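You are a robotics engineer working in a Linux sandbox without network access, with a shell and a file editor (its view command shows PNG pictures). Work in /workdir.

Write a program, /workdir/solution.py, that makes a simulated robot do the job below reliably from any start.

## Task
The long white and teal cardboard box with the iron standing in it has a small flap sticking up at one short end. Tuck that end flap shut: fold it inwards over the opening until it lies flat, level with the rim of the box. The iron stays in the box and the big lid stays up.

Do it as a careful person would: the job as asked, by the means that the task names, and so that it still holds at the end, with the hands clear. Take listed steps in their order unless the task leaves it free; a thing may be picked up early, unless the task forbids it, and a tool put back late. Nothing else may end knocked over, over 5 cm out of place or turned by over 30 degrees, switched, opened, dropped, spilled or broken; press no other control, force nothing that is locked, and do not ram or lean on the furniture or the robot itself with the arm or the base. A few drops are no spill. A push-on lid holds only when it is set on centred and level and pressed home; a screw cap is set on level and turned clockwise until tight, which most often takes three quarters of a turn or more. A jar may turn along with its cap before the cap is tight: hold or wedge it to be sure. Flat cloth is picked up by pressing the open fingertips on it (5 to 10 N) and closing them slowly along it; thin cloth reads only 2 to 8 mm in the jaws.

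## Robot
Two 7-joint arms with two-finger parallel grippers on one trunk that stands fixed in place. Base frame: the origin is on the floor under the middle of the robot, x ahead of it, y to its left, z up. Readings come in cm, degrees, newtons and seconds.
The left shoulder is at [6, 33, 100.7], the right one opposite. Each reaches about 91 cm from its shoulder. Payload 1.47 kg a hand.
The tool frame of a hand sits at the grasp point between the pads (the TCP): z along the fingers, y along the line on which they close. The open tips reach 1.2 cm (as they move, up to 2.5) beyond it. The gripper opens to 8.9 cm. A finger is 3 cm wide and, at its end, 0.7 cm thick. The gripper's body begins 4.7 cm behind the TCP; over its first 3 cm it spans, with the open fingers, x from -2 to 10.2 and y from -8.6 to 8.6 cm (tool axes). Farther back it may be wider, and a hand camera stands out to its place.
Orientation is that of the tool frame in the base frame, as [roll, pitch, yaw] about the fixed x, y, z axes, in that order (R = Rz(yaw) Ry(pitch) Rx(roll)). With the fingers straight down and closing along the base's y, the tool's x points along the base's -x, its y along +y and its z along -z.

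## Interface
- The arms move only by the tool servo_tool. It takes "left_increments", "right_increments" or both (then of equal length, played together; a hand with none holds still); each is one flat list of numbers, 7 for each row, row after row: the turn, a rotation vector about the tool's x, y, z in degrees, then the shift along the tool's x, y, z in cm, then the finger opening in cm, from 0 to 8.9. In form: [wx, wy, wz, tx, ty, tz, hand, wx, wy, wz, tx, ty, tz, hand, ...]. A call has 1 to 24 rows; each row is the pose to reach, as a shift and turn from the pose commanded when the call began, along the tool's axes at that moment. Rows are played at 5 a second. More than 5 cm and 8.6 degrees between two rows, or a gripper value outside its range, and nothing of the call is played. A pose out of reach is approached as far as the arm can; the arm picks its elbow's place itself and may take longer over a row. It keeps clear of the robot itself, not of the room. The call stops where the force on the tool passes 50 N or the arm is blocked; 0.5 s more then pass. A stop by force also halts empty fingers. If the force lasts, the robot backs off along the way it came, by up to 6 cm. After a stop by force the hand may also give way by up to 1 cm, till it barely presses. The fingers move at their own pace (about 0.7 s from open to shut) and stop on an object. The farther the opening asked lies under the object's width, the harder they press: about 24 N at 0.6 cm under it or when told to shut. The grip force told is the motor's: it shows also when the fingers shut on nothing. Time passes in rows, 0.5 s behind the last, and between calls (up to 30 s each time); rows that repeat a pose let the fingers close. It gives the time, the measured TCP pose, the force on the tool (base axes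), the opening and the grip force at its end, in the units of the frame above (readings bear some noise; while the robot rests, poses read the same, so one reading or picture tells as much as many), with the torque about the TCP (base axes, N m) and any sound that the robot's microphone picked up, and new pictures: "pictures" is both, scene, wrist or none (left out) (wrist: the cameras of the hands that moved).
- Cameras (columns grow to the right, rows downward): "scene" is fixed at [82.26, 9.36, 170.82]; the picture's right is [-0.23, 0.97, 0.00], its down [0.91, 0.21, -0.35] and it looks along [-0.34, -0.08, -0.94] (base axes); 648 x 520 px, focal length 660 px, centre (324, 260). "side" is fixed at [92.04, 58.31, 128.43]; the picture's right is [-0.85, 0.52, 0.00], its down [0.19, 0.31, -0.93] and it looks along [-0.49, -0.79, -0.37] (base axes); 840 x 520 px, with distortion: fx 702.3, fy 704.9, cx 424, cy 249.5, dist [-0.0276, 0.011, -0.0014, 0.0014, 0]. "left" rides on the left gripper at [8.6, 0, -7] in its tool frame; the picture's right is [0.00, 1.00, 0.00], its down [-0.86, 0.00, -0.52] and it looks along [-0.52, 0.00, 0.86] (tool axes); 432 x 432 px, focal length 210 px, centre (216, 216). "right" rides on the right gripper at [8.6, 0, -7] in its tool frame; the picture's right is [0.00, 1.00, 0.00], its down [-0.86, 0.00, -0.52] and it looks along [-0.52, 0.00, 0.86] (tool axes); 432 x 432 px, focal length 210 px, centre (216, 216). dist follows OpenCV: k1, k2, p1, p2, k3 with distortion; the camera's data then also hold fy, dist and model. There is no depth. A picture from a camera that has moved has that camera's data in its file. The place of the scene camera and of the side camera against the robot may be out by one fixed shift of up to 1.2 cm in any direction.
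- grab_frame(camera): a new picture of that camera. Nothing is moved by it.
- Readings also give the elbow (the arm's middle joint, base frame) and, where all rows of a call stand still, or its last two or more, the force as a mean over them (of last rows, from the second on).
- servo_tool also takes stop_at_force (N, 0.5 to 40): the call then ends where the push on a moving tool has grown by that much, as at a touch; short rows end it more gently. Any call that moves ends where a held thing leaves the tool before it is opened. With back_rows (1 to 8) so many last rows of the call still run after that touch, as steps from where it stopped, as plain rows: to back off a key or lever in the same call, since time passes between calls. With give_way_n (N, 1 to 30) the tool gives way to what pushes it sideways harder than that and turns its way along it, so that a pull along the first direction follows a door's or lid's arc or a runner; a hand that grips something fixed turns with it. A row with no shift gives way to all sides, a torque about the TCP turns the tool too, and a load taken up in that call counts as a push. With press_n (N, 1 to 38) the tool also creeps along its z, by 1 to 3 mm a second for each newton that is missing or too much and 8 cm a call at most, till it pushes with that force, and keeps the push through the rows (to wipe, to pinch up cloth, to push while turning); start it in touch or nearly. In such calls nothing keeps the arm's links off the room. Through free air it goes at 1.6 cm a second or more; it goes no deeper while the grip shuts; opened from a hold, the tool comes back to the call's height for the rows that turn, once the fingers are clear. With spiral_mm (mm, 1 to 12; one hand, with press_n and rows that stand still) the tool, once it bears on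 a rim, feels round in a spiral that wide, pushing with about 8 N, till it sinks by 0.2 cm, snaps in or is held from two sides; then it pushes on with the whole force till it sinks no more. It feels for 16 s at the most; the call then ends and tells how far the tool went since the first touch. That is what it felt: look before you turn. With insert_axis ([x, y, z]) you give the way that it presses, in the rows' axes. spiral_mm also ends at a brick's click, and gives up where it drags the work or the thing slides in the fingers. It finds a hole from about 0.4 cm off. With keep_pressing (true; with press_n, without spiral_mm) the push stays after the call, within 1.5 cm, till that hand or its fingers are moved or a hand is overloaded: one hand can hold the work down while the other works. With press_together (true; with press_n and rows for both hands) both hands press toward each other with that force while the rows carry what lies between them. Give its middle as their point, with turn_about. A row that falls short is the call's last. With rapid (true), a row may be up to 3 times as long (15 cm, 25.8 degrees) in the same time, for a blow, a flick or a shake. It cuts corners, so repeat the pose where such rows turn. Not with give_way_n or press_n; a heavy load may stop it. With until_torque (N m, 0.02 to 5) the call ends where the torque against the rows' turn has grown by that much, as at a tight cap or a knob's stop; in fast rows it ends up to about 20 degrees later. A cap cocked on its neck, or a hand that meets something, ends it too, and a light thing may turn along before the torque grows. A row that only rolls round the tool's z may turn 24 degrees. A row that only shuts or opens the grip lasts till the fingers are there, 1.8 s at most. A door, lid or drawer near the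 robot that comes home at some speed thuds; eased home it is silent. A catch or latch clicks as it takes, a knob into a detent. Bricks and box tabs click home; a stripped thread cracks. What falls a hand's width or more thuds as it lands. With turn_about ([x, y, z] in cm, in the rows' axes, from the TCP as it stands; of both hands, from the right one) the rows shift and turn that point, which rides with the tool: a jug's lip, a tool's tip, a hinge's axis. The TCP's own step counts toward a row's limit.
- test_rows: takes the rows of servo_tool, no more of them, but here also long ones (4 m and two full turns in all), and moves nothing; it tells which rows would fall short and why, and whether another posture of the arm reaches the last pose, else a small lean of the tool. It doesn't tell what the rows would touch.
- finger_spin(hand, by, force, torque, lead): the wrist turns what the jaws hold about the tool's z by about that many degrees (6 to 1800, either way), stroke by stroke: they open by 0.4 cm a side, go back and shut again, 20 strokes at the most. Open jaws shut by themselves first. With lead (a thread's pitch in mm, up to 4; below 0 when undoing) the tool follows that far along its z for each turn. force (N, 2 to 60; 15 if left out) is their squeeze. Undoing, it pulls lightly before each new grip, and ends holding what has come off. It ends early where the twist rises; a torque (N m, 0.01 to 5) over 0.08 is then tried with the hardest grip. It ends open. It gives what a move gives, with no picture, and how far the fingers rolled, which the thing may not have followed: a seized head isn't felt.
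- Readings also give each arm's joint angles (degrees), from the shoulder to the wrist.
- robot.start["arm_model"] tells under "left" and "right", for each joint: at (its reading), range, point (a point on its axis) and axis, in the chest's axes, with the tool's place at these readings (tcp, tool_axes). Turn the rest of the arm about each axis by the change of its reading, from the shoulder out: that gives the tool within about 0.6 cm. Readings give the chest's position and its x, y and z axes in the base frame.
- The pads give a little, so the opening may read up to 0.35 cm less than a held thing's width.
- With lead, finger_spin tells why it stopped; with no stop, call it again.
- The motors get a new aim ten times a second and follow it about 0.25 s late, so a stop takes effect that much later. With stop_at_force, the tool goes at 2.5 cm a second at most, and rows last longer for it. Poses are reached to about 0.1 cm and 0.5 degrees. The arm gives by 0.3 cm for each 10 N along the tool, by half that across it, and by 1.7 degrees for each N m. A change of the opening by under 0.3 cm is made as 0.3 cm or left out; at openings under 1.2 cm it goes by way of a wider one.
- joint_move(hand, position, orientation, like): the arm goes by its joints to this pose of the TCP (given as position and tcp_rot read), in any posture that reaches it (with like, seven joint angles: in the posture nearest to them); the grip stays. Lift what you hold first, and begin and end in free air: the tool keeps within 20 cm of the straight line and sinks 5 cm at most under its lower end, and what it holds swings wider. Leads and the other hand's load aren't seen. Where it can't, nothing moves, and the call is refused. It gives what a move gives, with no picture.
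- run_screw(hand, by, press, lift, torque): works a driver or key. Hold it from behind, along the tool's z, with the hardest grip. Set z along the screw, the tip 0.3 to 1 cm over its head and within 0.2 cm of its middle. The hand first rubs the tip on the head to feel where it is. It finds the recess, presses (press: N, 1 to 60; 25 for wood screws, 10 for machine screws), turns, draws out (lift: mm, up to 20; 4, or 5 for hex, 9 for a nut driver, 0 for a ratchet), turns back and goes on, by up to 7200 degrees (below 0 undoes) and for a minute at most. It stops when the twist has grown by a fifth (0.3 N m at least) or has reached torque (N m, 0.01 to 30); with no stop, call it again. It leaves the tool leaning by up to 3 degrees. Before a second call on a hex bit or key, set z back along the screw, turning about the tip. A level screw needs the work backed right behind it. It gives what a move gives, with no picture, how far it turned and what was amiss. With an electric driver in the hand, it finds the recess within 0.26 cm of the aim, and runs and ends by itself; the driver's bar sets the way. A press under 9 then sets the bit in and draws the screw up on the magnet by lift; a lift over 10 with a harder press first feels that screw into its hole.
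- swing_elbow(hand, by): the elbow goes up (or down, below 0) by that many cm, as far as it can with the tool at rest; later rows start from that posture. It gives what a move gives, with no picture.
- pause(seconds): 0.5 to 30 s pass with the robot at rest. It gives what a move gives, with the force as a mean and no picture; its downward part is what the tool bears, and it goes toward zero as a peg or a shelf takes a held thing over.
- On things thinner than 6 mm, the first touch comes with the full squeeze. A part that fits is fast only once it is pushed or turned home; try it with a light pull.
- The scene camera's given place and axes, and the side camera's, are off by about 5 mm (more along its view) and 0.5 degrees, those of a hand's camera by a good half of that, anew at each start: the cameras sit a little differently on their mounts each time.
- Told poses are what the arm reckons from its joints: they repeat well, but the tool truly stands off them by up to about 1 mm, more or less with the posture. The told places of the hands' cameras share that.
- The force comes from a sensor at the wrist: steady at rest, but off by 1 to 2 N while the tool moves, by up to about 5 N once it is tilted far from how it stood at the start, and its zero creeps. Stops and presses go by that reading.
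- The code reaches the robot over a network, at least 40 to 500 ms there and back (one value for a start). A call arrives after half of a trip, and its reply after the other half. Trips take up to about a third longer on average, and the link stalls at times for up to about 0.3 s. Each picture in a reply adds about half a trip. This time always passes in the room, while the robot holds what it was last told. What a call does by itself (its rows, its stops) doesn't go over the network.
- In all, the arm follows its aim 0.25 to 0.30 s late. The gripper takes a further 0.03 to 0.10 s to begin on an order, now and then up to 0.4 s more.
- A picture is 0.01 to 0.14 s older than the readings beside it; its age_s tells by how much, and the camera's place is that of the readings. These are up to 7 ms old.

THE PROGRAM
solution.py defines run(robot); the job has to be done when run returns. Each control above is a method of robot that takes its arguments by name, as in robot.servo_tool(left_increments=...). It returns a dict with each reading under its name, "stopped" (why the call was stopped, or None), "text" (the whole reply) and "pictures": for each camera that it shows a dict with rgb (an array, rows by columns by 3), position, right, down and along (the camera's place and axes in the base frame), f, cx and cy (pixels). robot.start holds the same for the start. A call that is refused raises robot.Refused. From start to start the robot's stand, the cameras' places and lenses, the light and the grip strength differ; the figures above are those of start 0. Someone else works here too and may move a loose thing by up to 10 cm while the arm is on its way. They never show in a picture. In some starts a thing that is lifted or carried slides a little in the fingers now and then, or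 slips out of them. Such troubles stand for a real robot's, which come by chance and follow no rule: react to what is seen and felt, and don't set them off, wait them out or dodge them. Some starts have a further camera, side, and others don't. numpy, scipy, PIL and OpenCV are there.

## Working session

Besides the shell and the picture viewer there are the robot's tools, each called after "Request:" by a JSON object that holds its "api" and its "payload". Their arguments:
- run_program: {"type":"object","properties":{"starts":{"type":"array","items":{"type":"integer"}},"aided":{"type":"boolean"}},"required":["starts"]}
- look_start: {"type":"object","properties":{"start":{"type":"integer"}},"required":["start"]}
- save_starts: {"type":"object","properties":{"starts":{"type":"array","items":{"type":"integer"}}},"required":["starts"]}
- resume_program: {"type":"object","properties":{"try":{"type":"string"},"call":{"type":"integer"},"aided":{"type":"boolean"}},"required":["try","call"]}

Start 0 reads:
clock: 0.0
left_position: [36.03, 15.26, 111.53]
left_tcp_rot: [-180.0, 0.0, 179.9]
left_contact_force: [0.0, 0.0, 0.0]
left_wrist_torque: [0.0, 0.0, 0.0]
left_width: 8.88
left_grip_force: 0.0
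left_joint angles: [49.2, -25.1, -13.9, 115.9, -5.9, 88.5, -143.4]
left_elbow: [1.91, 39.71, 129.39]
right_position: [37.14, -12.34, 108.86]
right_tcp_rot: [-180.0, 0.0, 180.0]
right_contact_force: [0.0, 0.0, 0.0]
right_wrist_torque: [0.0, 0.0, 0.0]
right_width: 8.88
right_grip_force: 0.1
right_joint angles: [55.9, -21.4, -17.9, 117.0, -6.5, 83.4, -140.1]
right_elbow: [4.0, -38.89, 129.79]
chest position: [0.0, -0.0, 100.69]
chest axes: [[1.0, -0.0002, 0.0], [0.0002, 1.0, 0.0], [0.0, 0.0, 1.0]]
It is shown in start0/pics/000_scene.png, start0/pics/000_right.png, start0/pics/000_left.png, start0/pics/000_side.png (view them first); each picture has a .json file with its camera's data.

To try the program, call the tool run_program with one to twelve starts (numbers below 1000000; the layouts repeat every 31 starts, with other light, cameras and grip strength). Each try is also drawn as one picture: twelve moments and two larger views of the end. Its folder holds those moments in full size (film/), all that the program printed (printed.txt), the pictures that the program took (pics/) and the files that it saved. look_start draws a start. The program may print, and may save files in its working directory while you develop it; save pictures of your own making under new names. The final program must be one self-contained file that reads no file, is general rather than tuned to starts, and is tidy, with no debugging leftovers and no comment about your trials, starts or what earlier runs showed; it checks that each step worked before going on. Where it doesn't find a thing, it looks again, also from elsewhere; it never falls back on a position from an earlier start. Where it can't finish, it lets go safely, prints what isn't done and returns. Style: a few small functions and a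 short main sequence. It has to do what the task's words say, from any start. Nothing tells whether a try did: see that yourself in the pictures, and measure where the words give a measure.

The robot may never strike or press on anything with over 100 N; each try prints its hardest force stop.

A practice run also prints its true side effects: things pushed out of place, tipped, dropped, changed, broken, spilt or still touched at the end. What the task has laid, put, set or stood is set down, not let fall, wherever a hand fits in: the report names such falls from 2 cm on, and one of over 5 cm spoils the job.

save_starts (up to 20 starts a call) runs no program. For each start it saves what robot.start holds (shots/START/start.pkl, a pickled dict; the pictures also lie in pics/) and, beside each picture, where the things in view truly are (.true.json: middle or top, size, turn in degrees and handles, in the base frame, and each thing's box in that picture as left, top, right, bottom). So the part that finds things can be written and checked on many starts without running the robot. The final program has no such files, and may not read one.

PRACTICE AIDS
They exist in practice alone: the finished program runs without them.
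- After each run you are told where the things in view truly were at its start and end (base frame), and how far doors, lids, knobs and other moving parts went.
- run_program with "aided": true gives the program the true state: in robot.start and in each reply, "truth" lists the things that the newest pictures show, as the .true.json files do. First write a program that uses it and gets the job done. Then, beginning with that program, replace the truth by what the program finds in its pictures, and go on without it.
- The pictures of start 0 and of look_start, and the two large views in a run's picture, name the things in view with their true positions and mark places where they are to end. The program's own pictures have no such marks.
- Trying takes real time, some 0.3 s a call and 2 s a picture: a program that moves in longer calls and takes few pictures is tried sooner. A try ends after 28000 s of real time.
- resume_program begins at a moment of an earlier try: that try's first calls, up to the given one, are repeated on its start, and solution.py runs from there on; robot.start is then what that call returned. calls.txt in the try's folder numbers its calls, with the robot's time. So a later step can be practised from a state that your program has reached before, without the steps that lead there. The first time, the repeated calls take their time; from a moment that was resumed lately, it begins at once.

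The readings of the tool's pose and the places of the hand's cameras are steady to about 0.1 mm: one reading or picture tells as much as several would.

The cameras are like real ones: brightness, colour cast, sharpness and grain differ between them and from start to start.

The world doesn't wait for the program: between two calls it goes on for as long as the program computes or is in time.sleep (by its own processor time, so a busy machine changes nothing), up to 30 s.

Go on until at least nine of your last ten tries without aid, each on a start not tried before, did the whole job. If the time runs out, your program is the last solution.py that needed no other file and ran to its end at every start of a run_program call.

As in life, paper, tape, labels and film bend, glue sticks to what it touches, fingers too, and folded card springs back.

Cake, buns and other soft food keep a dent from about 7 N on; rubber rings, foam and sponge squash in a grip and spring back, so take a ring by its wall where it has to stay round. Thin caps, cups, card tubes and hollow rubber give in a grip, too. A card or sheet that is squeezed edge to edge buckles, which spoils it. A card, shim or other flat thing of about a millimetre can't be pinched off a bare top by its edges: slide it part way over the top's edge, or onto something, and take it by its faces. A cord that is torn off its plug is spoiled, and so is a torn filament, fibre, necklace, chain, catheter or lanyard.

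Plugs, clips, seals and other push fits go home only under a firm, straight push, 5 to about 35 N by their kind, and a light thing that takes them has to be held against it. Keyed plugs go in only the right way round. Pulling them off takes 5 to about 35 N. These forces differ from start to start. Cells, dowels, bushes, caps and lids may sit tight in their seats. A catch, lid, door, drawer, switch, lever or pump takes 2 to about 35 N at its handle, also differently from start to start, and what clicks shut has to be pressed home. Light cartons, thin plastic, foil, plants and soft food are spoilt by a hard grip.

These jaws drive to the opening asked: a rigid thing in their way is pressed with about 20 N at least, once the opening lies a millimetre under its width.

```bash
cd /workdir; ls -laR . | head -50; cat start0/pics/*.json
```

```text
.:
total 16
drwxr-xr-x  4 agent agent 4096 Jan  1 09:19 .
drwxr-xr-x 22 root  root  4096 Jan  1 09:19 ..
drwxr-xr-x  2 agent agent 4096 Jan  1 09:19 pics
drwxr-xr-x  3 agent agent 4096 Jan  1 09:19 start0

./pics:
total 8
drwxr-xr-x 2 agent agent 4096 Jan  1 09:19 .
drwxr-xr-x 4 agent agent 4096 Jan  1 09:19 ..

./start0:
total 12
drwxr-xr-x 3 agent agent 4096 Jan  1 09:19 .
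drwxr-xr-x 4 agent agent 4096 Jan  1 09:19 ..
drwxr-xr-x 2 agent agent 4096 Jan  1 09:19 pics

./start0/pics:
total 1600
drwxr-xr-x 2 agent agent   4096 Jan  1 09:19 .
drwxr-xr-x 3 agent agent   4096 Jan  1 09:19 ..
-rw-r--r-- 1 agent agent    195 Jan  1  1970 000_left.json
-rw-r--r-- 1 agent agent 241356 Jan  1  1970 000_left.png
-rw-r--r-- 1 agent agent    196 Jan  1  1970 000_right.json
-rw-r--r-- 1 agent agent 268426 Jan  1  1970 000_right.png
-rw-r--r-- 1 agent agent    194 Jan  1  1970 000_scene.json
-rw-r--r-- 1 agent agent 454429 Jan  1  1970 000_scene.png
-rw-r--r-- 1 agent agent    272 Jan  1  1970 000_side.json
-rw-r--r-- 1 agent agent 645561 Jan  1  1970 000_side.png
{"position": [27.48, 15.32, 118.62], "right": [0.0006, 1.0, -0.0004], "down": [0.8558, -0.0003, 0.5173], "along": [0.5173, -0.0007, -0.8558], "f": 210.2, "cx": 216.0, "cy": 216.0, "age_s": 0.038}{"position": [28.66, -12.35, 115.87], "right": [-0.0004, 1.0, -0.0017], "down": [0.8557, 0.0013, 0.5175], "along": [0.5175, -0.0013, -0.8557], "f": 210.2, "cx": 216.0, "cy": 216.0, "age_s": 0.022}{"position": [82.26, 9.36, 170.82], "right": [-0.2269, 0.9739, 0.0], "down": [0.9126, 0.2126, -0.3493], "along": [-0.3402, -0.0793, -0.937], "f": 660.0, "cx": 324.0, "cy": 260.0, "age_s": 0.023}{"position": [92.04, 58.31, 128.43], "right": [-0.853, 0.522, 0.0], "down": [0.1925, 0.3146, -0.9295], "along": [-0.4852, -0.7929, -0.3688], "f": 702.3, "cx": 424.0, "cy": 249.5, "fy": 704.9, "dist": [-0.0276, 0.011, -0.0014, 0.0014, 0], "model": "radial", "age_s": 0.032}
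```

View /workdir/start0/pics/000_scene.png

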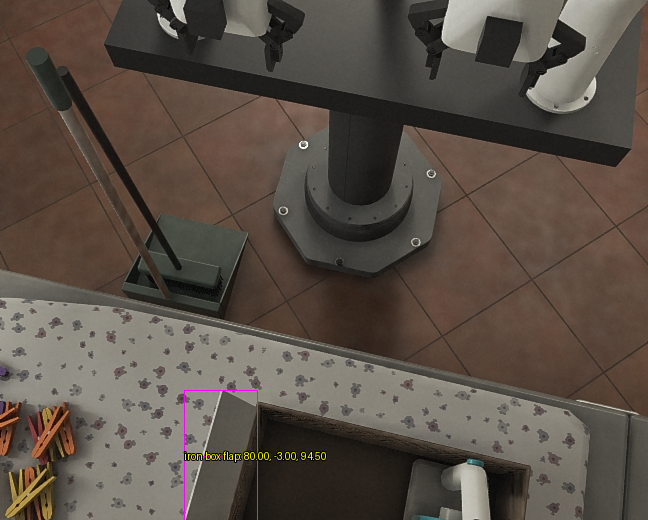

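View /workdir/start0/pics/000_right.png

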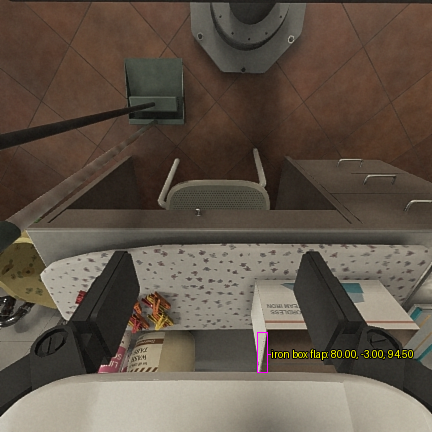

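View /workdir/start0/pics/000_left.png

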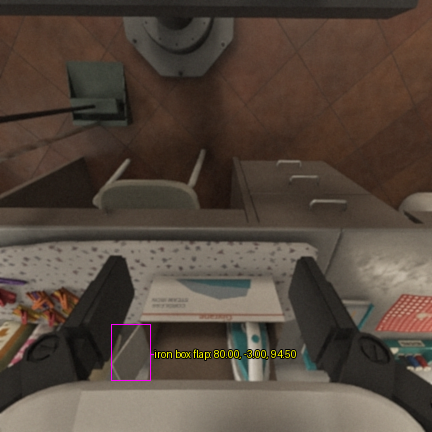

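View /workdir/start0/pics/000_side.png

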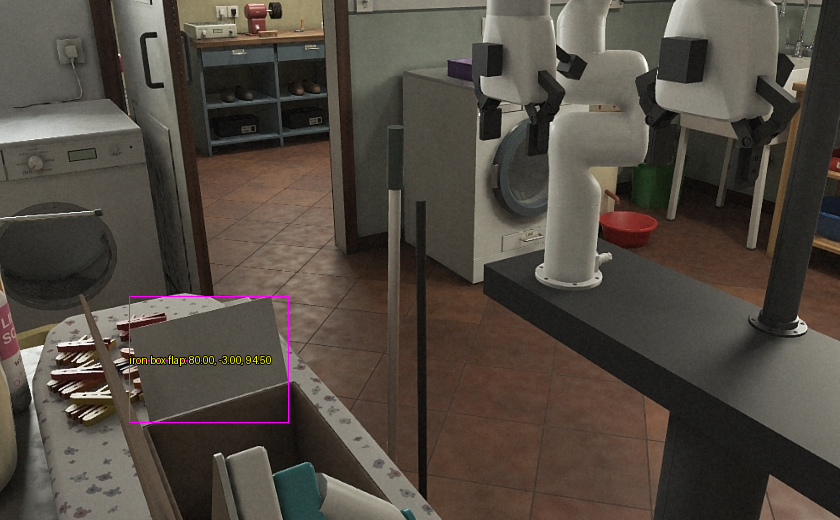

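Request:
{"api": "save_starts", "payload": {"starts": [0,1,2,3,4,5,6,7,8,9,10,11,12,13,14,15]}}

```text
shots/0: start.pkl, pics/000_scene.true.json, pics/000_right.true.json, pics/000_left.true.json, pics/000_side.true.json
shots/1: start.pkl, pics/000_scene.true.json, pics/000_right.true.json, pics/000_left.true.json, pics/000_side.true.json
shots/2: start.pkl, pics/000_scene.true.json, pics/000_right.true.json, pics/000_left.true.json, pics/000_side.true.json
shots/3: start.pkl, pics/000_scene.true.json, pics/000_right.true.json, pics/000_left.true.json, pics/000_side.true.json
shots/4: start.pkl, pics/000_scene.true.json, pics/000_right.true.json, pics/000_left.true.json, pics/000_side.true.json
shots/5: start.pkl, pics/000_scene.true.json, pics/000_right.true.json, pics/000_left.true.json, pics/000_side.true.json
shots/6: start.pkl, pics/000_scene.true.json, pics/000_right.true.json, pics/000_left.true.json, pics/000_side.true.json
shots/7: start.pkl, pics/000_scene.true.json, pics/000_right.true.json, pics/000_left.true.json, pics/000_side.true.json
shots/8: start.pkl, pics/000_scene.true.json, pics/000_right.true.json, pics/000_left.true.json, pics/000_side.true.json
shots/9: start.pkl, pics/000_scene.true.json, pics/000_right.true.json, pics/000_left.true.json, pics/000_side.true.json
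shots/10: start.pkl, pics/000_scene.true.json, pics/000_right.true.json, pics/000_left.true.json, pics/000_side.true.json
shots/11: start.pkl, pics/000_scene.true.json, pics/000_right.true.json, pics/000_left.true.json, pics/000_side.true.json
shots/12: start.pkl, pics/000_scene.true.json, pics/000_right.true.json, pics/000_left.true.json, pics/000_side.true.json
shots/13: start.pkl, pics/000_scene.true.json, pics/000_right.true.json, pics/000_left.true.json, pics/000_side.true.json
shots/14: start.pkl, pics/000_scene.true.json, pics/000_right.true.json, pics/000_left.true.json, pics/000_side.true.json
shots/15: start.pkl, pics/000_scene.true.json, pics/000_right.true.json, pics/000_left.true.json, pics/000_side.true.json
```

Request:
{"api": "look_start", "payload": {"start": 1}}

```text
clock: 0.0
left_position: [37.98, 9.59, 114.39]
left_tcp_rot: [180.0, 0.0, -180.0]
left_contact_force: [0.0, 0.0, 0.0]
left_wrist_torque: [0.0, 0.0, 0.0]
left_width: 8.88
left_grip_force: 0.1
left_joint angles: [46.3, -14.2, -8.3, 102.5, -2.1, 91.6, -141.9]
left_elbow: [5.1, 35.11, 130.4]
right_position: [35.36, -16.91, 114.55]
right_tcp_rot: [180.0, 0.0, -180.0]
right_contact_force: [0.0, 0.0, 0.0]
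right_wrist_torque: [0.0, 0.0, 0.0]
right_width: 8.88
right_grip_force: 0.0
right_joint angles: [61.5, -28.4, -22.7, 111.7, -10.6, 94.8, -139.5]
right_elbow: [3.12, -42.5, 128.82]
chest position: [-0.0, 0.01, 100.71]
chest axes: [[1.0, -0.0002, 0.0], [0.0002, 1.0, 0.0], [0.0, 0.0, 1.0]]
pictures: runs/002_start1/pics/000_scene.png, runs/002_start1/pics/000_right.png, runs/002_start1/pics/000_left.png, runs/002_start1/pics/000_side.png
```

```bash
cd /workdir; for i in $(seq 0 15); do echo == $i; cat shots/$i/pics/000_left.true.json; echo; done; python3 -c "
import pickle
d=pickle.load(open('shots/0/start.pkl','rb'))
for k,v in d.items():
    if k=='pictures':
        for c,p in v.items(): print(c,{a:(b if a!='rgb' else b.shape) for a,b in p.items()})
    else: print(k,v)
"; nproc; python3 -c "import cv2,scipy,numpy;print(cv2.__version__,scipy.__version__,numpy.__version__)"
```

```text
== 0
{"time_s": 0.0, "things": [{"name": "iron box flap", "centre": [80.0, -3.0, 94.5], "moves": "turns", "axis": [1.0, 0.0, 0.0], "pivot": [80.0, -1.4, 90.3], "now": 110.0, "shut_open": [0.0, 150.0], "box": [111, 324, 150, 380]}]}
== 1
{"time_s": 0.0, "things": [{"name": "iron box flap", "centre": [85.0, -8.0, 94.5], "moves": "turns", "axis": [1.0, 0.0, 0.0], "pivot": [85.0, -6.4, 90.3], "now": 110.0, "shut_open": [0.0, 150.0], "box": [126, 318, 159, 370]}]}
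== 2
{"time_s": 0.0, "things": [{"name": "iron box flap", "centre": [85.0, -3.0, 94.5], "moves": "turns", "axis": [1.0, 0.0, 0.0], "pivot": [85.0, -1.4, 90.3], "now": 110.0, "shut_open": [0.0, 150.0], "box": [108, 334, 145, 398]}]}
== 3
{"time_s": 0.0, "things": [{"name": "iron box flap", "centre": [80.0, -3.0, 94.5], "moves": "turns", "axis": [1.0, 0.0, 0.0], "pivot": [80.0, -1.4, 90.3], "now": 110.0, "shut_open": [0.0, 150.0], "box": [125, 303, 158, 368]}]}
== 4
{"time_s": 0.0, "things": [{"name": "iron box flap", "centre": [85.0, -8.0, 94.5], "moves": "turns", "axis": [1.0, 0.0, 0.0], "pivot": [85.0, -6.4, 90.3], "now": 110.0, "shut_open": [0.0, 150.0], "box": [109, 325, 142, 379]}]}
== 5
{"time_s": 0.0, "things": [{"name": "iron box flap", "centre": [85.0, -3.0, 94.5], "moves": "turns", "axis": [1.0, 0.0, 0.0], "pivot": [85.0, -1.4, 90.3], "now": 110.0, "shut_open": [0.0, 150.0], "box": [141, 341, 166, 372]}]}
== 6
{"time_s": 0.0, "things": [{"name": "iron box flap", "centre": [80.0, -3.0, 94.5], "moves": "turns", "axis": [1.0, 0.0, 0.0], "pivot": [80.0, -1.4, 90.3], "now": 110.0, "shut_open": [0.0, 150.0], "box": [120, 314, 156, 381]}]}
== 7
{"time_s": 0.0, "things": [{"name": "iron box flap", "centre": [85.0, -8.0, 94.5], "moves": "turns", "axis": [1.0, 0.0, 0.0], "pivot": [85.0, -6.4, 90.3], "now": 110.0, "shut_open": [0.0, 150.0], "box": [97, 352, 134, 403]}]}
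== 8
{"time_s": 0.0, "things": [{"name": "iron box flap", "centre": [85.0, -3.0, 94.5], "moves": "turns", "axis": [1.0, 0.0, 0.0], "pivot": [85.0, -1.4, 90.3], "now": 110.0, "shut_open": [0.0, 150.0], "box": [118, 338, 154, 406]}]}
== 9
{"time_s": 0.0, "things": [{"name": "iron box flap", "centre": [80.0, -3.0, 94.5], "moves": "turns", "axis": [1.0, 0.0, 0.0], "pivot": [80.0, -1.4, 90.3], "now": 110.0, "shut_open": [0.0, 150.0], "box": [131, 310, 164, 378]}]}
== 10
{"time_s": 0.0, "things": [{"name": "iron box flap", "centre": [85.0, -8.0, 94.5], "moves": "turns", "axis": [1.0, 0.0, 0.0], "pivot": [85.0, -6.4, 90.3], "now": 110.0, "shut_open": [0.0, 150.0], "box": [103, 335, 142, 383]}]}
== 11
{"time_s": 0.0, "things": [{"name": "iron box flap", "centre": [85.0, -3.0, 94.5], "moves": "turns", "axis": [1.0, 0.0, 0.0], "pivot": [85.0, -1.4, 90.3], "now": 110.0, "shut_open": [0.0, 150.0], "box": [121, 334, 156, 380]}]}
== 12
{"time_s": 0.0, "things": [{"name": "iron box flap", "centre": [80.0, -3.0, 94.5], "moves": "turns", "axis": [1.0, 0.0, 0.0], "pivot": [80.0, -1.4, 90.3], "now": 110.0, "shut_open": [0.0, 150.0], "box": [129, 302, 161, 365]}]}
== 13
{"time_s": 0.0, "things": [{"name": "iron box flap", "centre": [85.0, -8.0, 94.5], "moves": "turns", "axis": [1.0, 0.0, 0.0], "pivot": [85.0, -6.4, 90.3], "now": 110.0, "shut_open": [0.0, 150.0], "box": [102, 334, 141, 383]}]}
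== 14
{"time_s": 0.0, "things": [{"name": "iron box flap", "centre": [85.0, -3.0, 94.5], "moves": "turns", "axis": [1.0, 0.0, 0.0], "pivot": [85.0, -1.4, 90.3], "now": 110.0, "shut_open": [0.0, 150.0], "box": [101, 325, 134, 387]}]}
== 15
{"time_s": 0.0, "things": [{"name": "iron box flap", "centre": [80.0, -3.0, 94.5], "moves": "turns", "axis": [1.0, 0.0, 0.0], "pivot": [80.0, -1.4, 90.3], "now": 110.0, "shut_open": [0.0, 150.0], "box": [110, 331, 151, 397]}]}
stopped None
text clock: 0.0
left_position: [36.03, 15.26, 111.53]
left_tcp_rot: [-180.0, 0.0, 179.9]
left_contact_force: [0.0, 0.0, 0.0]
left_wrist_torque: [0.0, 0.0, 0.0]
left_width: 8.88
left_grip_force: 0.0
left_joint angles: [49.2, -25.1, -13.9, 115.9, -5.9, 88.5, -143.4]
left_elbow: [1.91, 39.71, 129.39]
right_position: [37.14, -12.34, 108.86]
right_tcp_rot: [-180.0, 0.0, 180.0]
right_contact_force: [0.0, 0.0, 0.0]
right_wrist_torque: [0.0, 0.0, 0.0]
right_width: 8.88
right_grip_force: 0.1
right_joint angles: [55.9, -21.4, -17.9, 117.0, -6.5, 83.4, -140.1]
right_elbow: [4.0, -38.89, 129.79]
chest position: [0.0, -0.0, 100.69]
chest axes: [[1.0, -0.0002, 0.0], [0.0002, 1.0, 0.0], [0.0, 0.0, 1.0]]
clock 0.0
left_position [36.03, 15.26, 111.53]
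left_tcp_rot [-180.0, 0.0, 179.9]
left_contact_force [0.0, 0.0, 0.0]
left_wrist_torque [0.0, 0.0, 0.0]
left_width 8.88
left_grip_force 0.0
left_joint angles [49.2, -25.1, -13.9, 115.9, -5.9, 88.5, -143.4]
left_elbow [1.91, 39.71, 129.39]
right_position [37.14, -12.34, 108.86]
right_tcp_rot [-180.0, 0.0, 180.0]
right_contact_force [0.0, 0.0, 0.0]
right_wrist_torque [0.0, 0.0, 0.0]
right_width 8.88
right_grip_force 0.1
right_joint angles [55.9, -21.4, -17.9, 117.0, -6.5, 83.4, -140.1]
right_elbow [4.0, -38.89, 129.79]
chest position [0.0, -0.0, 100.69]
chest axes [[1.0, -0.0002, 0.0], [0.0002, 1.0, 0.0], [0.0, 0.0, 1.0]]
scene {'position': array([ 82.26,   9.36, 170.82]), 'right': array([-0.2269,  0.9739,  0.    ]), 'down': array([ 0.9126,  0.2126, -0.3493]), 'along': array([-0.3402, -0.0793, -0.937 ]), 'f': 660.0, 'cx': 324.0, 'cy': 260.0, 'age_s': 0.023, 'rgb': (520, 648, 3)}
right {'position': array([ 28.66, -12.35, 115.87]), 'right': array([-4.0e-04,  1.0e+00, -1.7e-03]), 'down': array([0.8557, 0.0013, 0.5175]), 'along': array([ 0.5175, -0.0013, -0.8557]), 'f': 210.2, 'cx': 216.0, 'cy': 216.0, 'age_s': 0.022, 'rgb': (432, 432, 3)}
left {'position': array([ 27.48,  15.32, 118.62]), 'right': array([ 6.e-04,  1.e+00, -4.e-04]), 'down': array([ 8.558e-01, -3.000e-04,  5.173e-01]), 'along': array([ 5.173e-01, -7.000e-04, -8.558e-01]), 'f': 210.2, 'cx': 216.0, 'cy': 216.0, 'age_s': 0.038, 'rgb': (432, 432, 3)}
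side {'position': array([ 92.04,  58.31, 128.43]), 'right': array([-0.853,  0.522,  0.   ]), 'down': array([ 0.1925,  0.3146, -0.9295]), 'along': array([-0.4852, -0.7929, -0.3688]), 'f': 702.3, 'cx': 424.0, 'cy': 249.5, 'fy': 704.9, 'dist': array([-0.0276,  0.011 , -0.0014,  0.0014,  0.    ]), 'model': 'radial', 'age_s': 0.032, 'rgb': (520, 840, 3)}
arm_model {'left': {'at': [49.17, -25.08, -13.92, 115.95, -5.86, 88.54, -143.38], 'range': [[-175.0, 175.0], [-116.0, 118.0], [-175.0, 175.0], [-3.0, 181.0], [-175.0, 175.0], [-95.0, 178.0], [-175.0, 175.0]], 'point': [[6.0, 33.0, 0.0], [6.0, 33.0, 0.0], [-2.12, 42.4, 26.54], [1.85, 39.73, 28.7], [29.95, 19.8, 35.5], [29.95, 19.8, 35.5], [36.04, 15.26, 25.8]], 'axis': [[0.0, 0.0, -1.0], [0.7567, 0.6538, 0.0], [0.2772, -0.3208, -0.9057], [0.592, 0.7995, -0.102], [-0.8018, 0.597, 0.0263], [0.5972, 0.8021, 0.0001], [0.0006, -0.0006, 1.0]], 'slides': [False, False, False, False, False, False, False], 'tcp': [36.03, 15.27, 10.82], 'tool_axes': [[-1.0, 0.0009, 0.0006], [0.0009, 1.0, 0.0006], [-0.0006, 0.0006, -1.0]]}, 'right': {'at': [55.87, -21.36, -17.93, 117.04, -6.5, 83.44, -140.14], 'range': [[-175.0, 175.0], [-116.0, 118.0], [-175.0, 175.0], [-3.0, 181.0], [-175.0, 175.0], [-95.0, 178.0], [-175.0, 175.0]], 'point': [[6.0, -33.0, 0.0], [6.0, -33.0, 0.0], [0.01, -41.83, 27.29], [3.96, -38.89, 29.11], [31.32, -17.19, 32.83], [31.32, -17.19, 32.83], [37.15, -12.33, 23.12]], 'axis': [[0.0, 0.0, 1.0], [-0.8278, 0.561, 0.0], [-0.2043, -0.3015, 0.9313], [-0.6268, 0.7711, 0.1121], [0.7626, 0.6366, -0.1147], [-0.6408, 0.7677, -0.0003], [-0.0002, -0.0005, -1.0]], 'slides': [False, False, False, False, False, False, False], 'tcp': [37.15, -12.33, 8.14], 'tool_axes': [[-1.0, 0.0001, 0.0002], [0.0001, 1.0, -0.0005], [-0.0002, -0.0005, -1.0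]]}}
2
4.12.0 1.16.1 2.3.5
```

Request:
{"api": "save_starts", "payload": {"starts": [16,17,18,19,20]}}

```text
shots/16: start.pkl, pics/000_scene.true.json, pics/000_right.true.json, pics/000_left.true.json, pics/000_side.true.json
shots/17: start.pkl, pics/000_scene.true.json, pics/000_right.true.json, pics/000_left.true.json, pics/000_side.true.json
shots/18: start.pkl, pics/000_scene.true.json, pics/000_right.true.json, pics/000_left.true.json, pics/000_side.true.json
shots/19: start.pkl, pics/000_scene.true.json, pics/000_right.true.json, pics/000_left.true.json, pics/000_side.true.json
shots/20: start.pkl, pics/000_scene.true.json, pics/000_right.true.json, pics/000_left.true.json, pics/000_side.true.json
```

```bash
cd /workdir; mkdir -p dev; cat > dev/montage.py <<'E'
import pickle,cv2,numpy as np,sys
def load(i): return pickle.load(open(f'/workdir/shots/{i}/start.pkl','rb'))
if __name__=='__main__':
    ims=[]
    for i in range(12):
        d=load(i); im=cv2.resize(d['scene']['rgb'],(486,390)); cv2.putText(im,str(i),(5,25),0,1,(255,255,0),2); ims.append(im)
        print(i,d['scene']['position'],d['scene']['along'],d['scene']['f'],'side' in d, d['left']['f'], d['right']['f'],d['left_position'],d['right_position'],d['chest position'])
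    m=np.vstack([np.hstack(ims[r*4:r*4+4]) for r in range(3)])
    cv2.imwrite('/workdir/dev/m_scene.png',m[...,::-1])
    ims=[]
    for i in range(12):
        d=load(i); im=cv2.resize(d['side']['rgb'],(486,300)); cv2.putText(im,str(i),(5,25),0,1,(255,255,0),2); ims.append(im)
    m=np.vstack([np.hstack(ims[r*4:r*4+4]) for r in range(3)])
    cv2.imwrite('/workdir/dev/m_side.png',m[...,::-1])
E
python3 dev/montage.py; for i in $(seq 16 20); do echo == $i; cat shots/$i/pics/000_left.true.json; echo; done
```

```text
== 16
{"time_s": 0.0, "things": [{"name": "iron box flap", "centre": [85.0, -8.0, 94.5], "moves": "turns", "axis": [1.0, 0.0, 0.0], "pivot": [85.0, -6.4, 90.3], "now": 110.0, "shut_open": [0.0, 150.0], "box": [106, 339, 145, 381]}]}
== 17
{"time_s": 0.0, "things": [{"name": "iron box flap", "centre": [85.0, -3.0, 94.5], "moves": "turns", "axis": [1.0, 0.0, 0.0], "pivot": [85.0, -1.4, 90.3], "now": 110.0, "shut_open": [0.0, 150.0], "box": [128, 312, 158, 371]}]}
== 18
{"time_s": 0.0, "things": [{"name": "iron box flap", "centre": [80.0, -3.0, 94.5], "moves": "turns", "axis": [1.0, 0.0, 0.0], "pivot": [80.0, -1.4, 90.3], "now": 110.0, "shut_open": [0.0, 150.0], "box": [104, 338, 147, 401]}]}
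== 19
{"time_s": 0.0, "things": [{"name": "iron box flap", "centre": [85.0, -8.0, 94.5], "moves": "turns", "axis": [1.0, 0.0, 0.0], "pivot": [85.0, -6.4, 90.3], "now": 110.0, "shut_open": [0.0, 150.0], "box": [89, 341, 132, 383]}]}
== 20
{"time_s": 0.0, "things": [{"name": "iron box flap", "centre": [85.0, -3.0, 94.5], "moves": "turns", "axis": [1.0, 0.0, 0.0], "pivot": [85.0, -1.4, 90.3], "now": 110.0, "shut_open": [0.0, 150.0], "box": [136, 333, 167, 392]}]}Traceback (most recent call last):
  File "/workdir/dev/montage.py", line 6, in <module>
    d=load(i); im=cv2.resize(d['scene']['rgb'],(486,390)); cv2.putText(im,str(i),(5,25),0,1,(255,255,0),2); ims.append(im)
                             ~^^^^^^^^^
KeyError: 'scene'
```

View /workdir/dev/m_scene.png

```text
The path /workdir/dev/m_scene.png does not exist. Please provide a valid path.
```

View /workdir/dev/m_side.png

```text
The path /workdir/dev/m_side.png does not exist. Please provide a valid path.
```

```bash
cd /workdir; cat > dev/montage.py <<'E'
import pickle,cv2,numpy as np,sys
def load(i): return pickle.load(open(f'/workdir/shots/{i}/start.pkl','rb'))
if __name__=='__main__':
    ims=[]
    for i in range(12):
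        s=load(i); d=s['pictures']; im=cv2.resize(d['scene']['rgb'],(486,390)); cv2.putText(im,str(i),(5,25),0,1,(255,255,0),2); ims.append(im)
        print(i,d['scene']['position'],d['scene']['along'],d['scene']['f'],'side' in d, d['left']['f'], d['right']['f'],s['left_position'],s['right_position'],s['chest position'], list(d['left'].keys()))
    m=np.vstack([np.hstack(ims[r*4:r*4+4]) for r in range(3)])
    cv2.imwrite('/workdir/dev/m_scene.png',m[...,::-1])
    ims=[]
    for i in range(12):
        d=load(i)['pictures']; im=cv2.resize(d['side']['rgb'],(486,300)); cv2.putText(im,str(i),(5,25),0,1,(255,255,0),2); ims.append(im)
    m=np.vstack([np.hstack(ims[r*4:r*4+4]) for r in range(3)])
    cv2.imwrite('/workdir/dev/m_side.png',m[...,::-1])
E
python3 dev/montage.py
```

```text
0 [ 82.26   9.36 170.82] [-0.3402 -0.0793 -0.937 ] 660.0 True 210.2 210.2 [36.03, 15.26, 111.53] [37.14, -12.34, 108.86] [0.0, -0.0, 100.69] ['position', 'right', 'down', 'along', 'f', 'cx', 'cy', 'age_s', 'rgb']
1 [ 83.01 -36.99 205.68] [-0.2417  0.309  -0.9198] 714.3 True 210.2 210.2 [37.98, 9.59, 114.39] [35.36, -16.91, 114.55] [-0.0, 0.01, 100.71] ['position', 'right', 'down', 'along', 'f', 'cx', 'cy', 'age_s', 'rgb']
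2 [ 88.87   6.71 173.81] [-0.3979 -0.0246 -0.9171] 562.9 True 210.2 210.2 [34.69, 18.15, 113.13] [36.42, -14.41, 116.55] [-0.01, -0.01, 100.7] ['position', 'right', 'down', 'along', 'f', 'cx', 'cy', 'age_s', 'rgb']
3 [ 84.39  11.57 173.02] [-0.3587 -0.1023 -0.9278] 679.1 True 210.2 210.2 [36.15, 14.98, 117.54] [42.11, -19.19, 107.68] [-0.02, 0.01, 100.7] ['position', 'right', 'down', 'along', 'f', 'cx', 'cy', 'age_s', 'rgb']
4 [ 76.74  16.17 176.9 ] [-0.1773 -0.364  -0.9144] 714.3 True 210.2 210.2 [36.28, 14.67, 114.43] [34.53, -18.39, 116.37] [0.01, 0.01, 100.68] ['position', 'right', 'down', 'along', 'f', 'cx', 'cy', 'age_s', 'rgb']
5 [ 71.96 -11.57 177.8 ] [-0.1042  0.2302 -0.9675] 714.3 True 210.2 210.2 [37.39, 11.74, 109.72] [36.42, -14.4, 118.35] [-0.0, -0.01, 100.71] ['position', 'right', 'down', 'along', 'f', 'cx', 'cy', 'age_s', 'rgb']
6 [ 64.26   7.31 175.59] [-0.0513 -0.1968 -0.9791] 714.3 True 210.2 210.2 [36.43, 14.48, 113.91] [36.88, -13.2, 113.32] [-0.02, 0.02, 100.68] ['position', 'right', 'down', 'along', 'f', 'cx', 'cy', 'age_s', 'rgb']
7 [ 87.2    7.32 174.27] [-0.3851 -0.0947 -0.918 ] 571.7 True 210.2 210.2 [35.65, 16.19, 110.85] [36.56, -14.07, 117.45] [0.0, -0.0, 100.7] ['position', 'right', 'down', 'along', 'f', 'cx', 'cy', 'age_s', 'rgb']
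8 [ 86.15   6.4  174.19] [-0.3589 -0.0385 -0.9326] 579.0 True 210.2 210.2 [36.02, 15.45, 111.4] [35.2, -17.13, 111.57] [0.0, 0.0, 100.7] ['position', 'right', 'down', 'along', 'f', 'cx', 'cy', 'age_s', 'rgb']
9 [ 66.17  24.61 171.37] [-0.1409 -0.4196 -0.8967] 682.0 True 210.2 210.2 [37.22, 12.34, 114.19] [34.48, -18.48, 113.24] [0.0, -0.02, 100.71] ['position', 'right', 'down', 'along', 'f', 'cx', 'cy', 'age_s', 'rgb']
10 [ 74.47  -0.35 178.28] [-0.2317  0.0177 -0.9726] 477.7 True 210.2 210.2 [36.5, 14.2, 111.7] [34.62, -18.31, 112.57] [-0.01, -0.0, 100.7] ['position', 'right', 'down', 'along', 'f', 'cx', 'cy', 'age_s', 'rgb']
11 [ 74.43  -1.1  178.49] [-0.2025  0.0773 -0.9762] 511.8 True 210.2 210.2 [36.42, 14.36, 111.82] [41.0, -21.49, 109.9] [-0.0, 0.0, 100.7] ['position', 'right', 'down', 'along', 'f', 'cx', 'cy', 'age_s', 'rgb']
```

View /workdir/dev/m_scene.png

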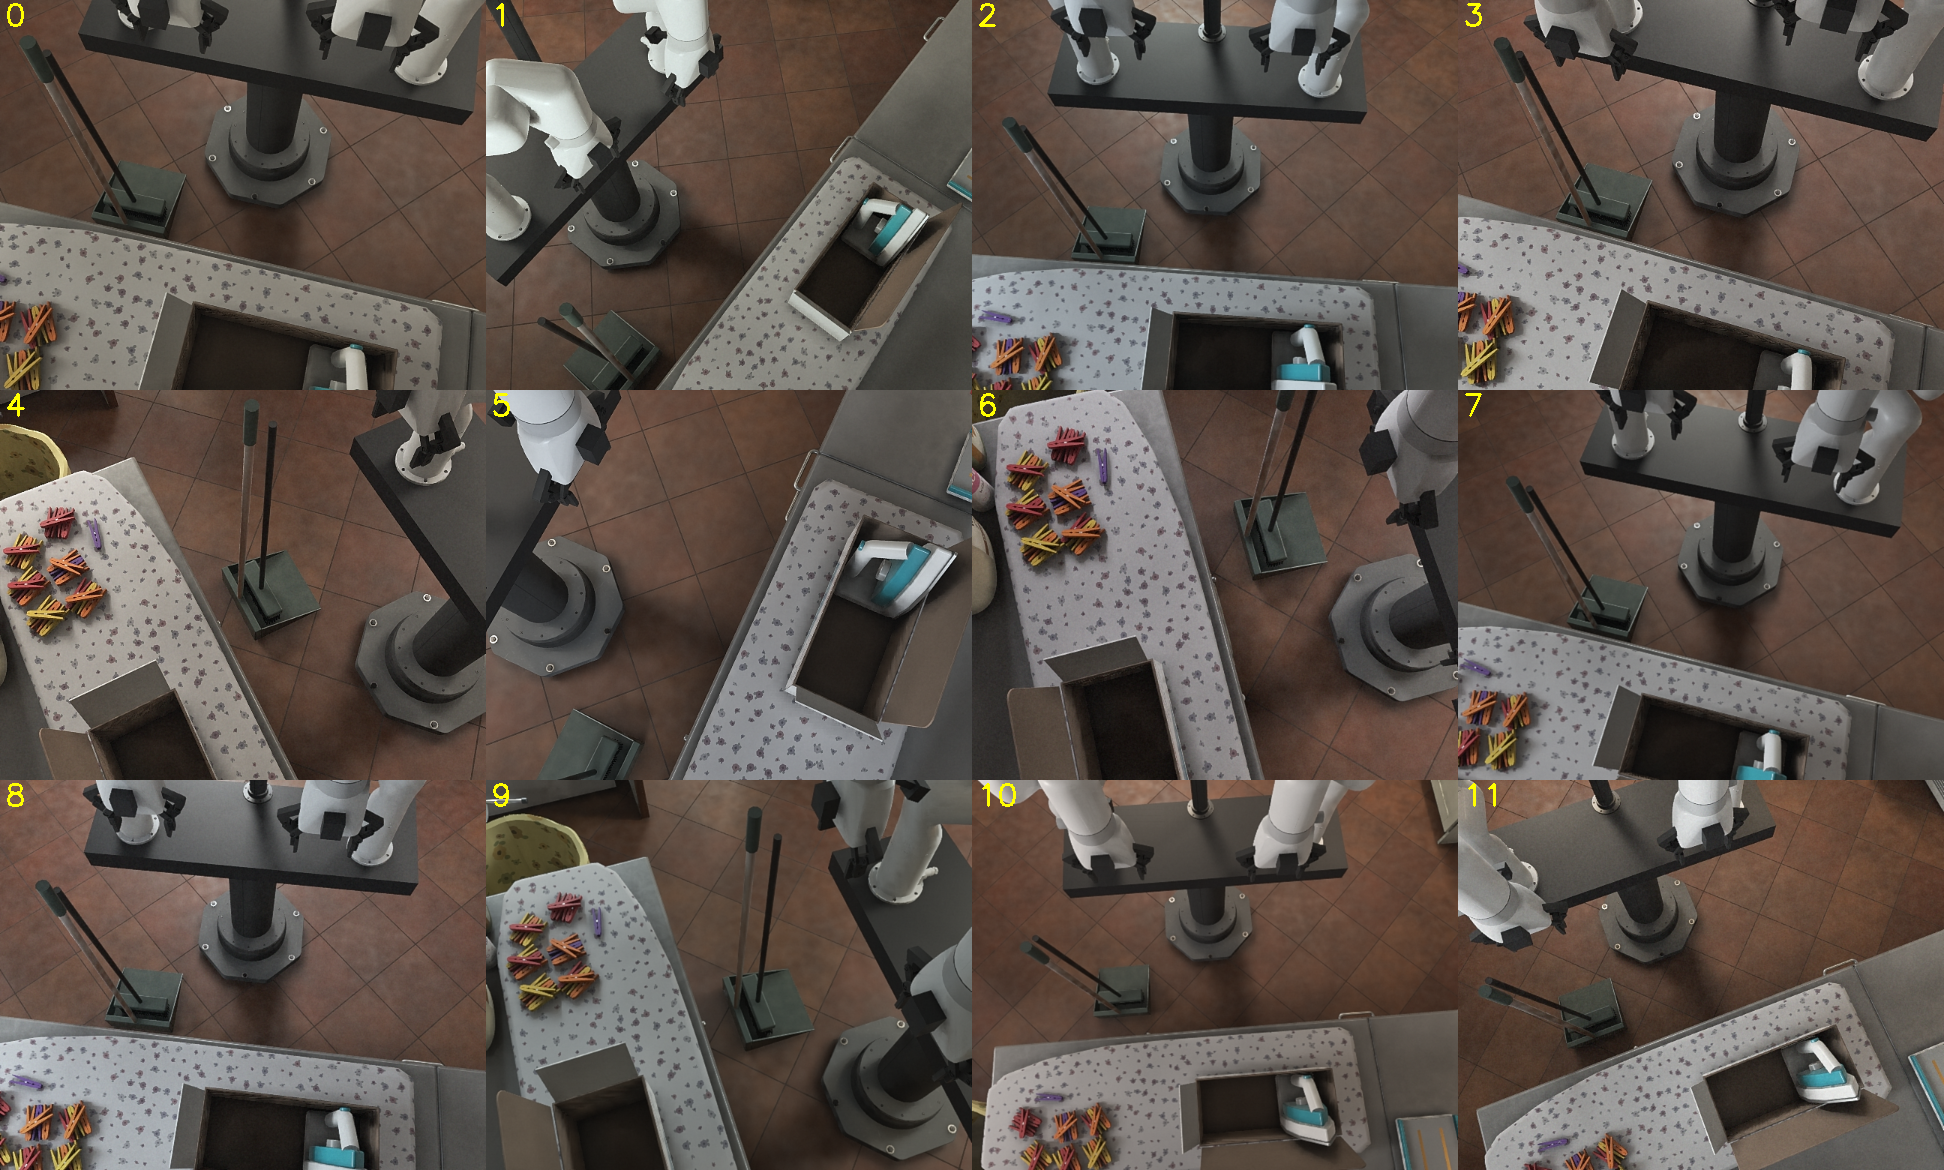

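View /workdir/dev/m_side.png

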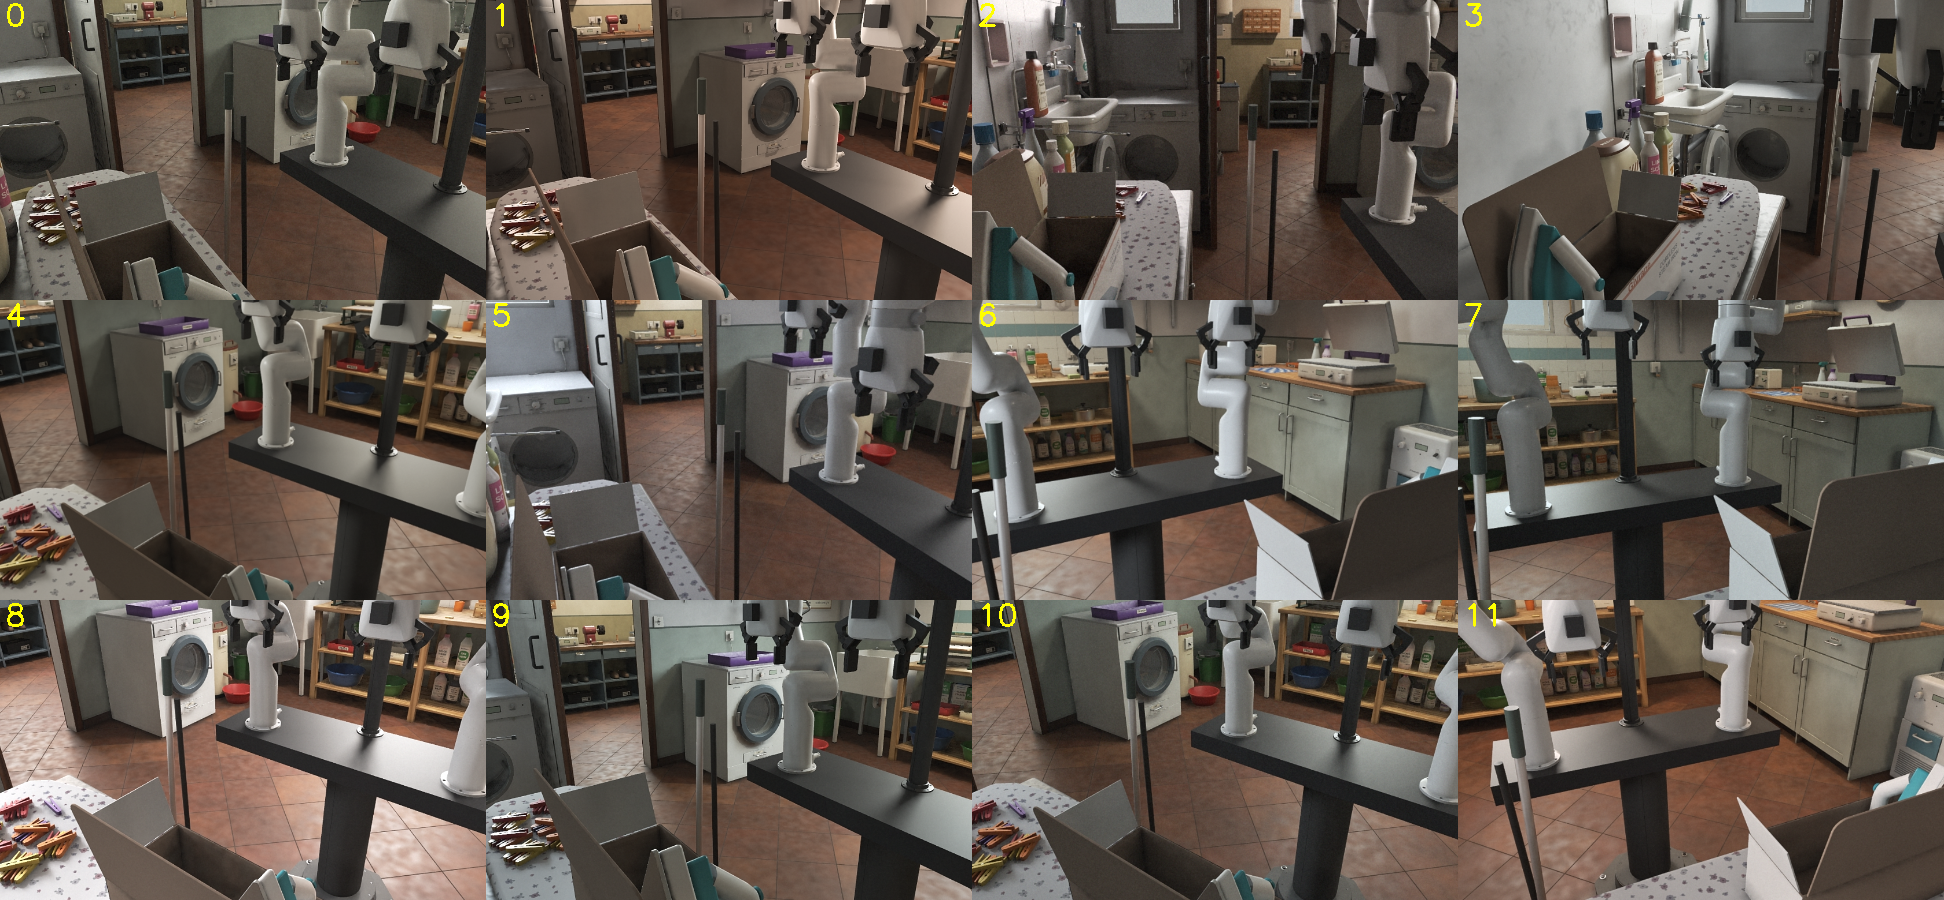

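```bash
cd /workdir; cat > dev/crop.py <<'E'
import sys,cv2
p,x0,y0,x1,y1,s,o=sys.argv[1],*map(int,sys.argv[2:6]),float(sys.argv[6]),sys.argv[7]
im=cv2.imread(p)[y0:y1,x0:x1]
im=cv2.resize(im,None,fx=s,fy=s,interpolation=cv2.INTER_CUBIC)
import numpy as np
im=(255*(im/255.)**0.7).astype('uint8')
for x in range((x0+19)//20*20,x1,20):
    cv2.line(im,(int((x-x0+.5)*s),0),(int((x-x0+.5)*s),8),(0,255,255),1); cv2.putText(im,str(x),(int((x-x0)*s),20),0,.4,(0,255,255),1)
for y in range((y0+19)//20*20,y1,20):
    cv2.line(im,(0,int((y-y0+.5)*s)),(8,int((y-y0+.5)*s)),(0,255,255),1); cv2.putText(im,str(y),(10,int((y-y0)*s)+5),0,.4,(0,255,255),1)
cv2.imwrite(o,im)
E
ls shots/5/pics; python3 dev/crop.py shots/5/pics/000_scene.png 370 130 648 500 3 dev/c1.png; python3 dev/crop.py shots/3/pics/000_side.png 0 160 480 520 3 dev/c2.png; python3 dev/crop.py shots/11/pics/000_side.png 440 230 840 520 3 dev/c3.png
```

```text
000_left.json
000_left.png
000_left.true.json
000_right.json
000_right.png
000_right.true.json
000_scene.json
000_scene.png
000_scene.true.json
000_side.json
000_side.png
000_side.true.json
```

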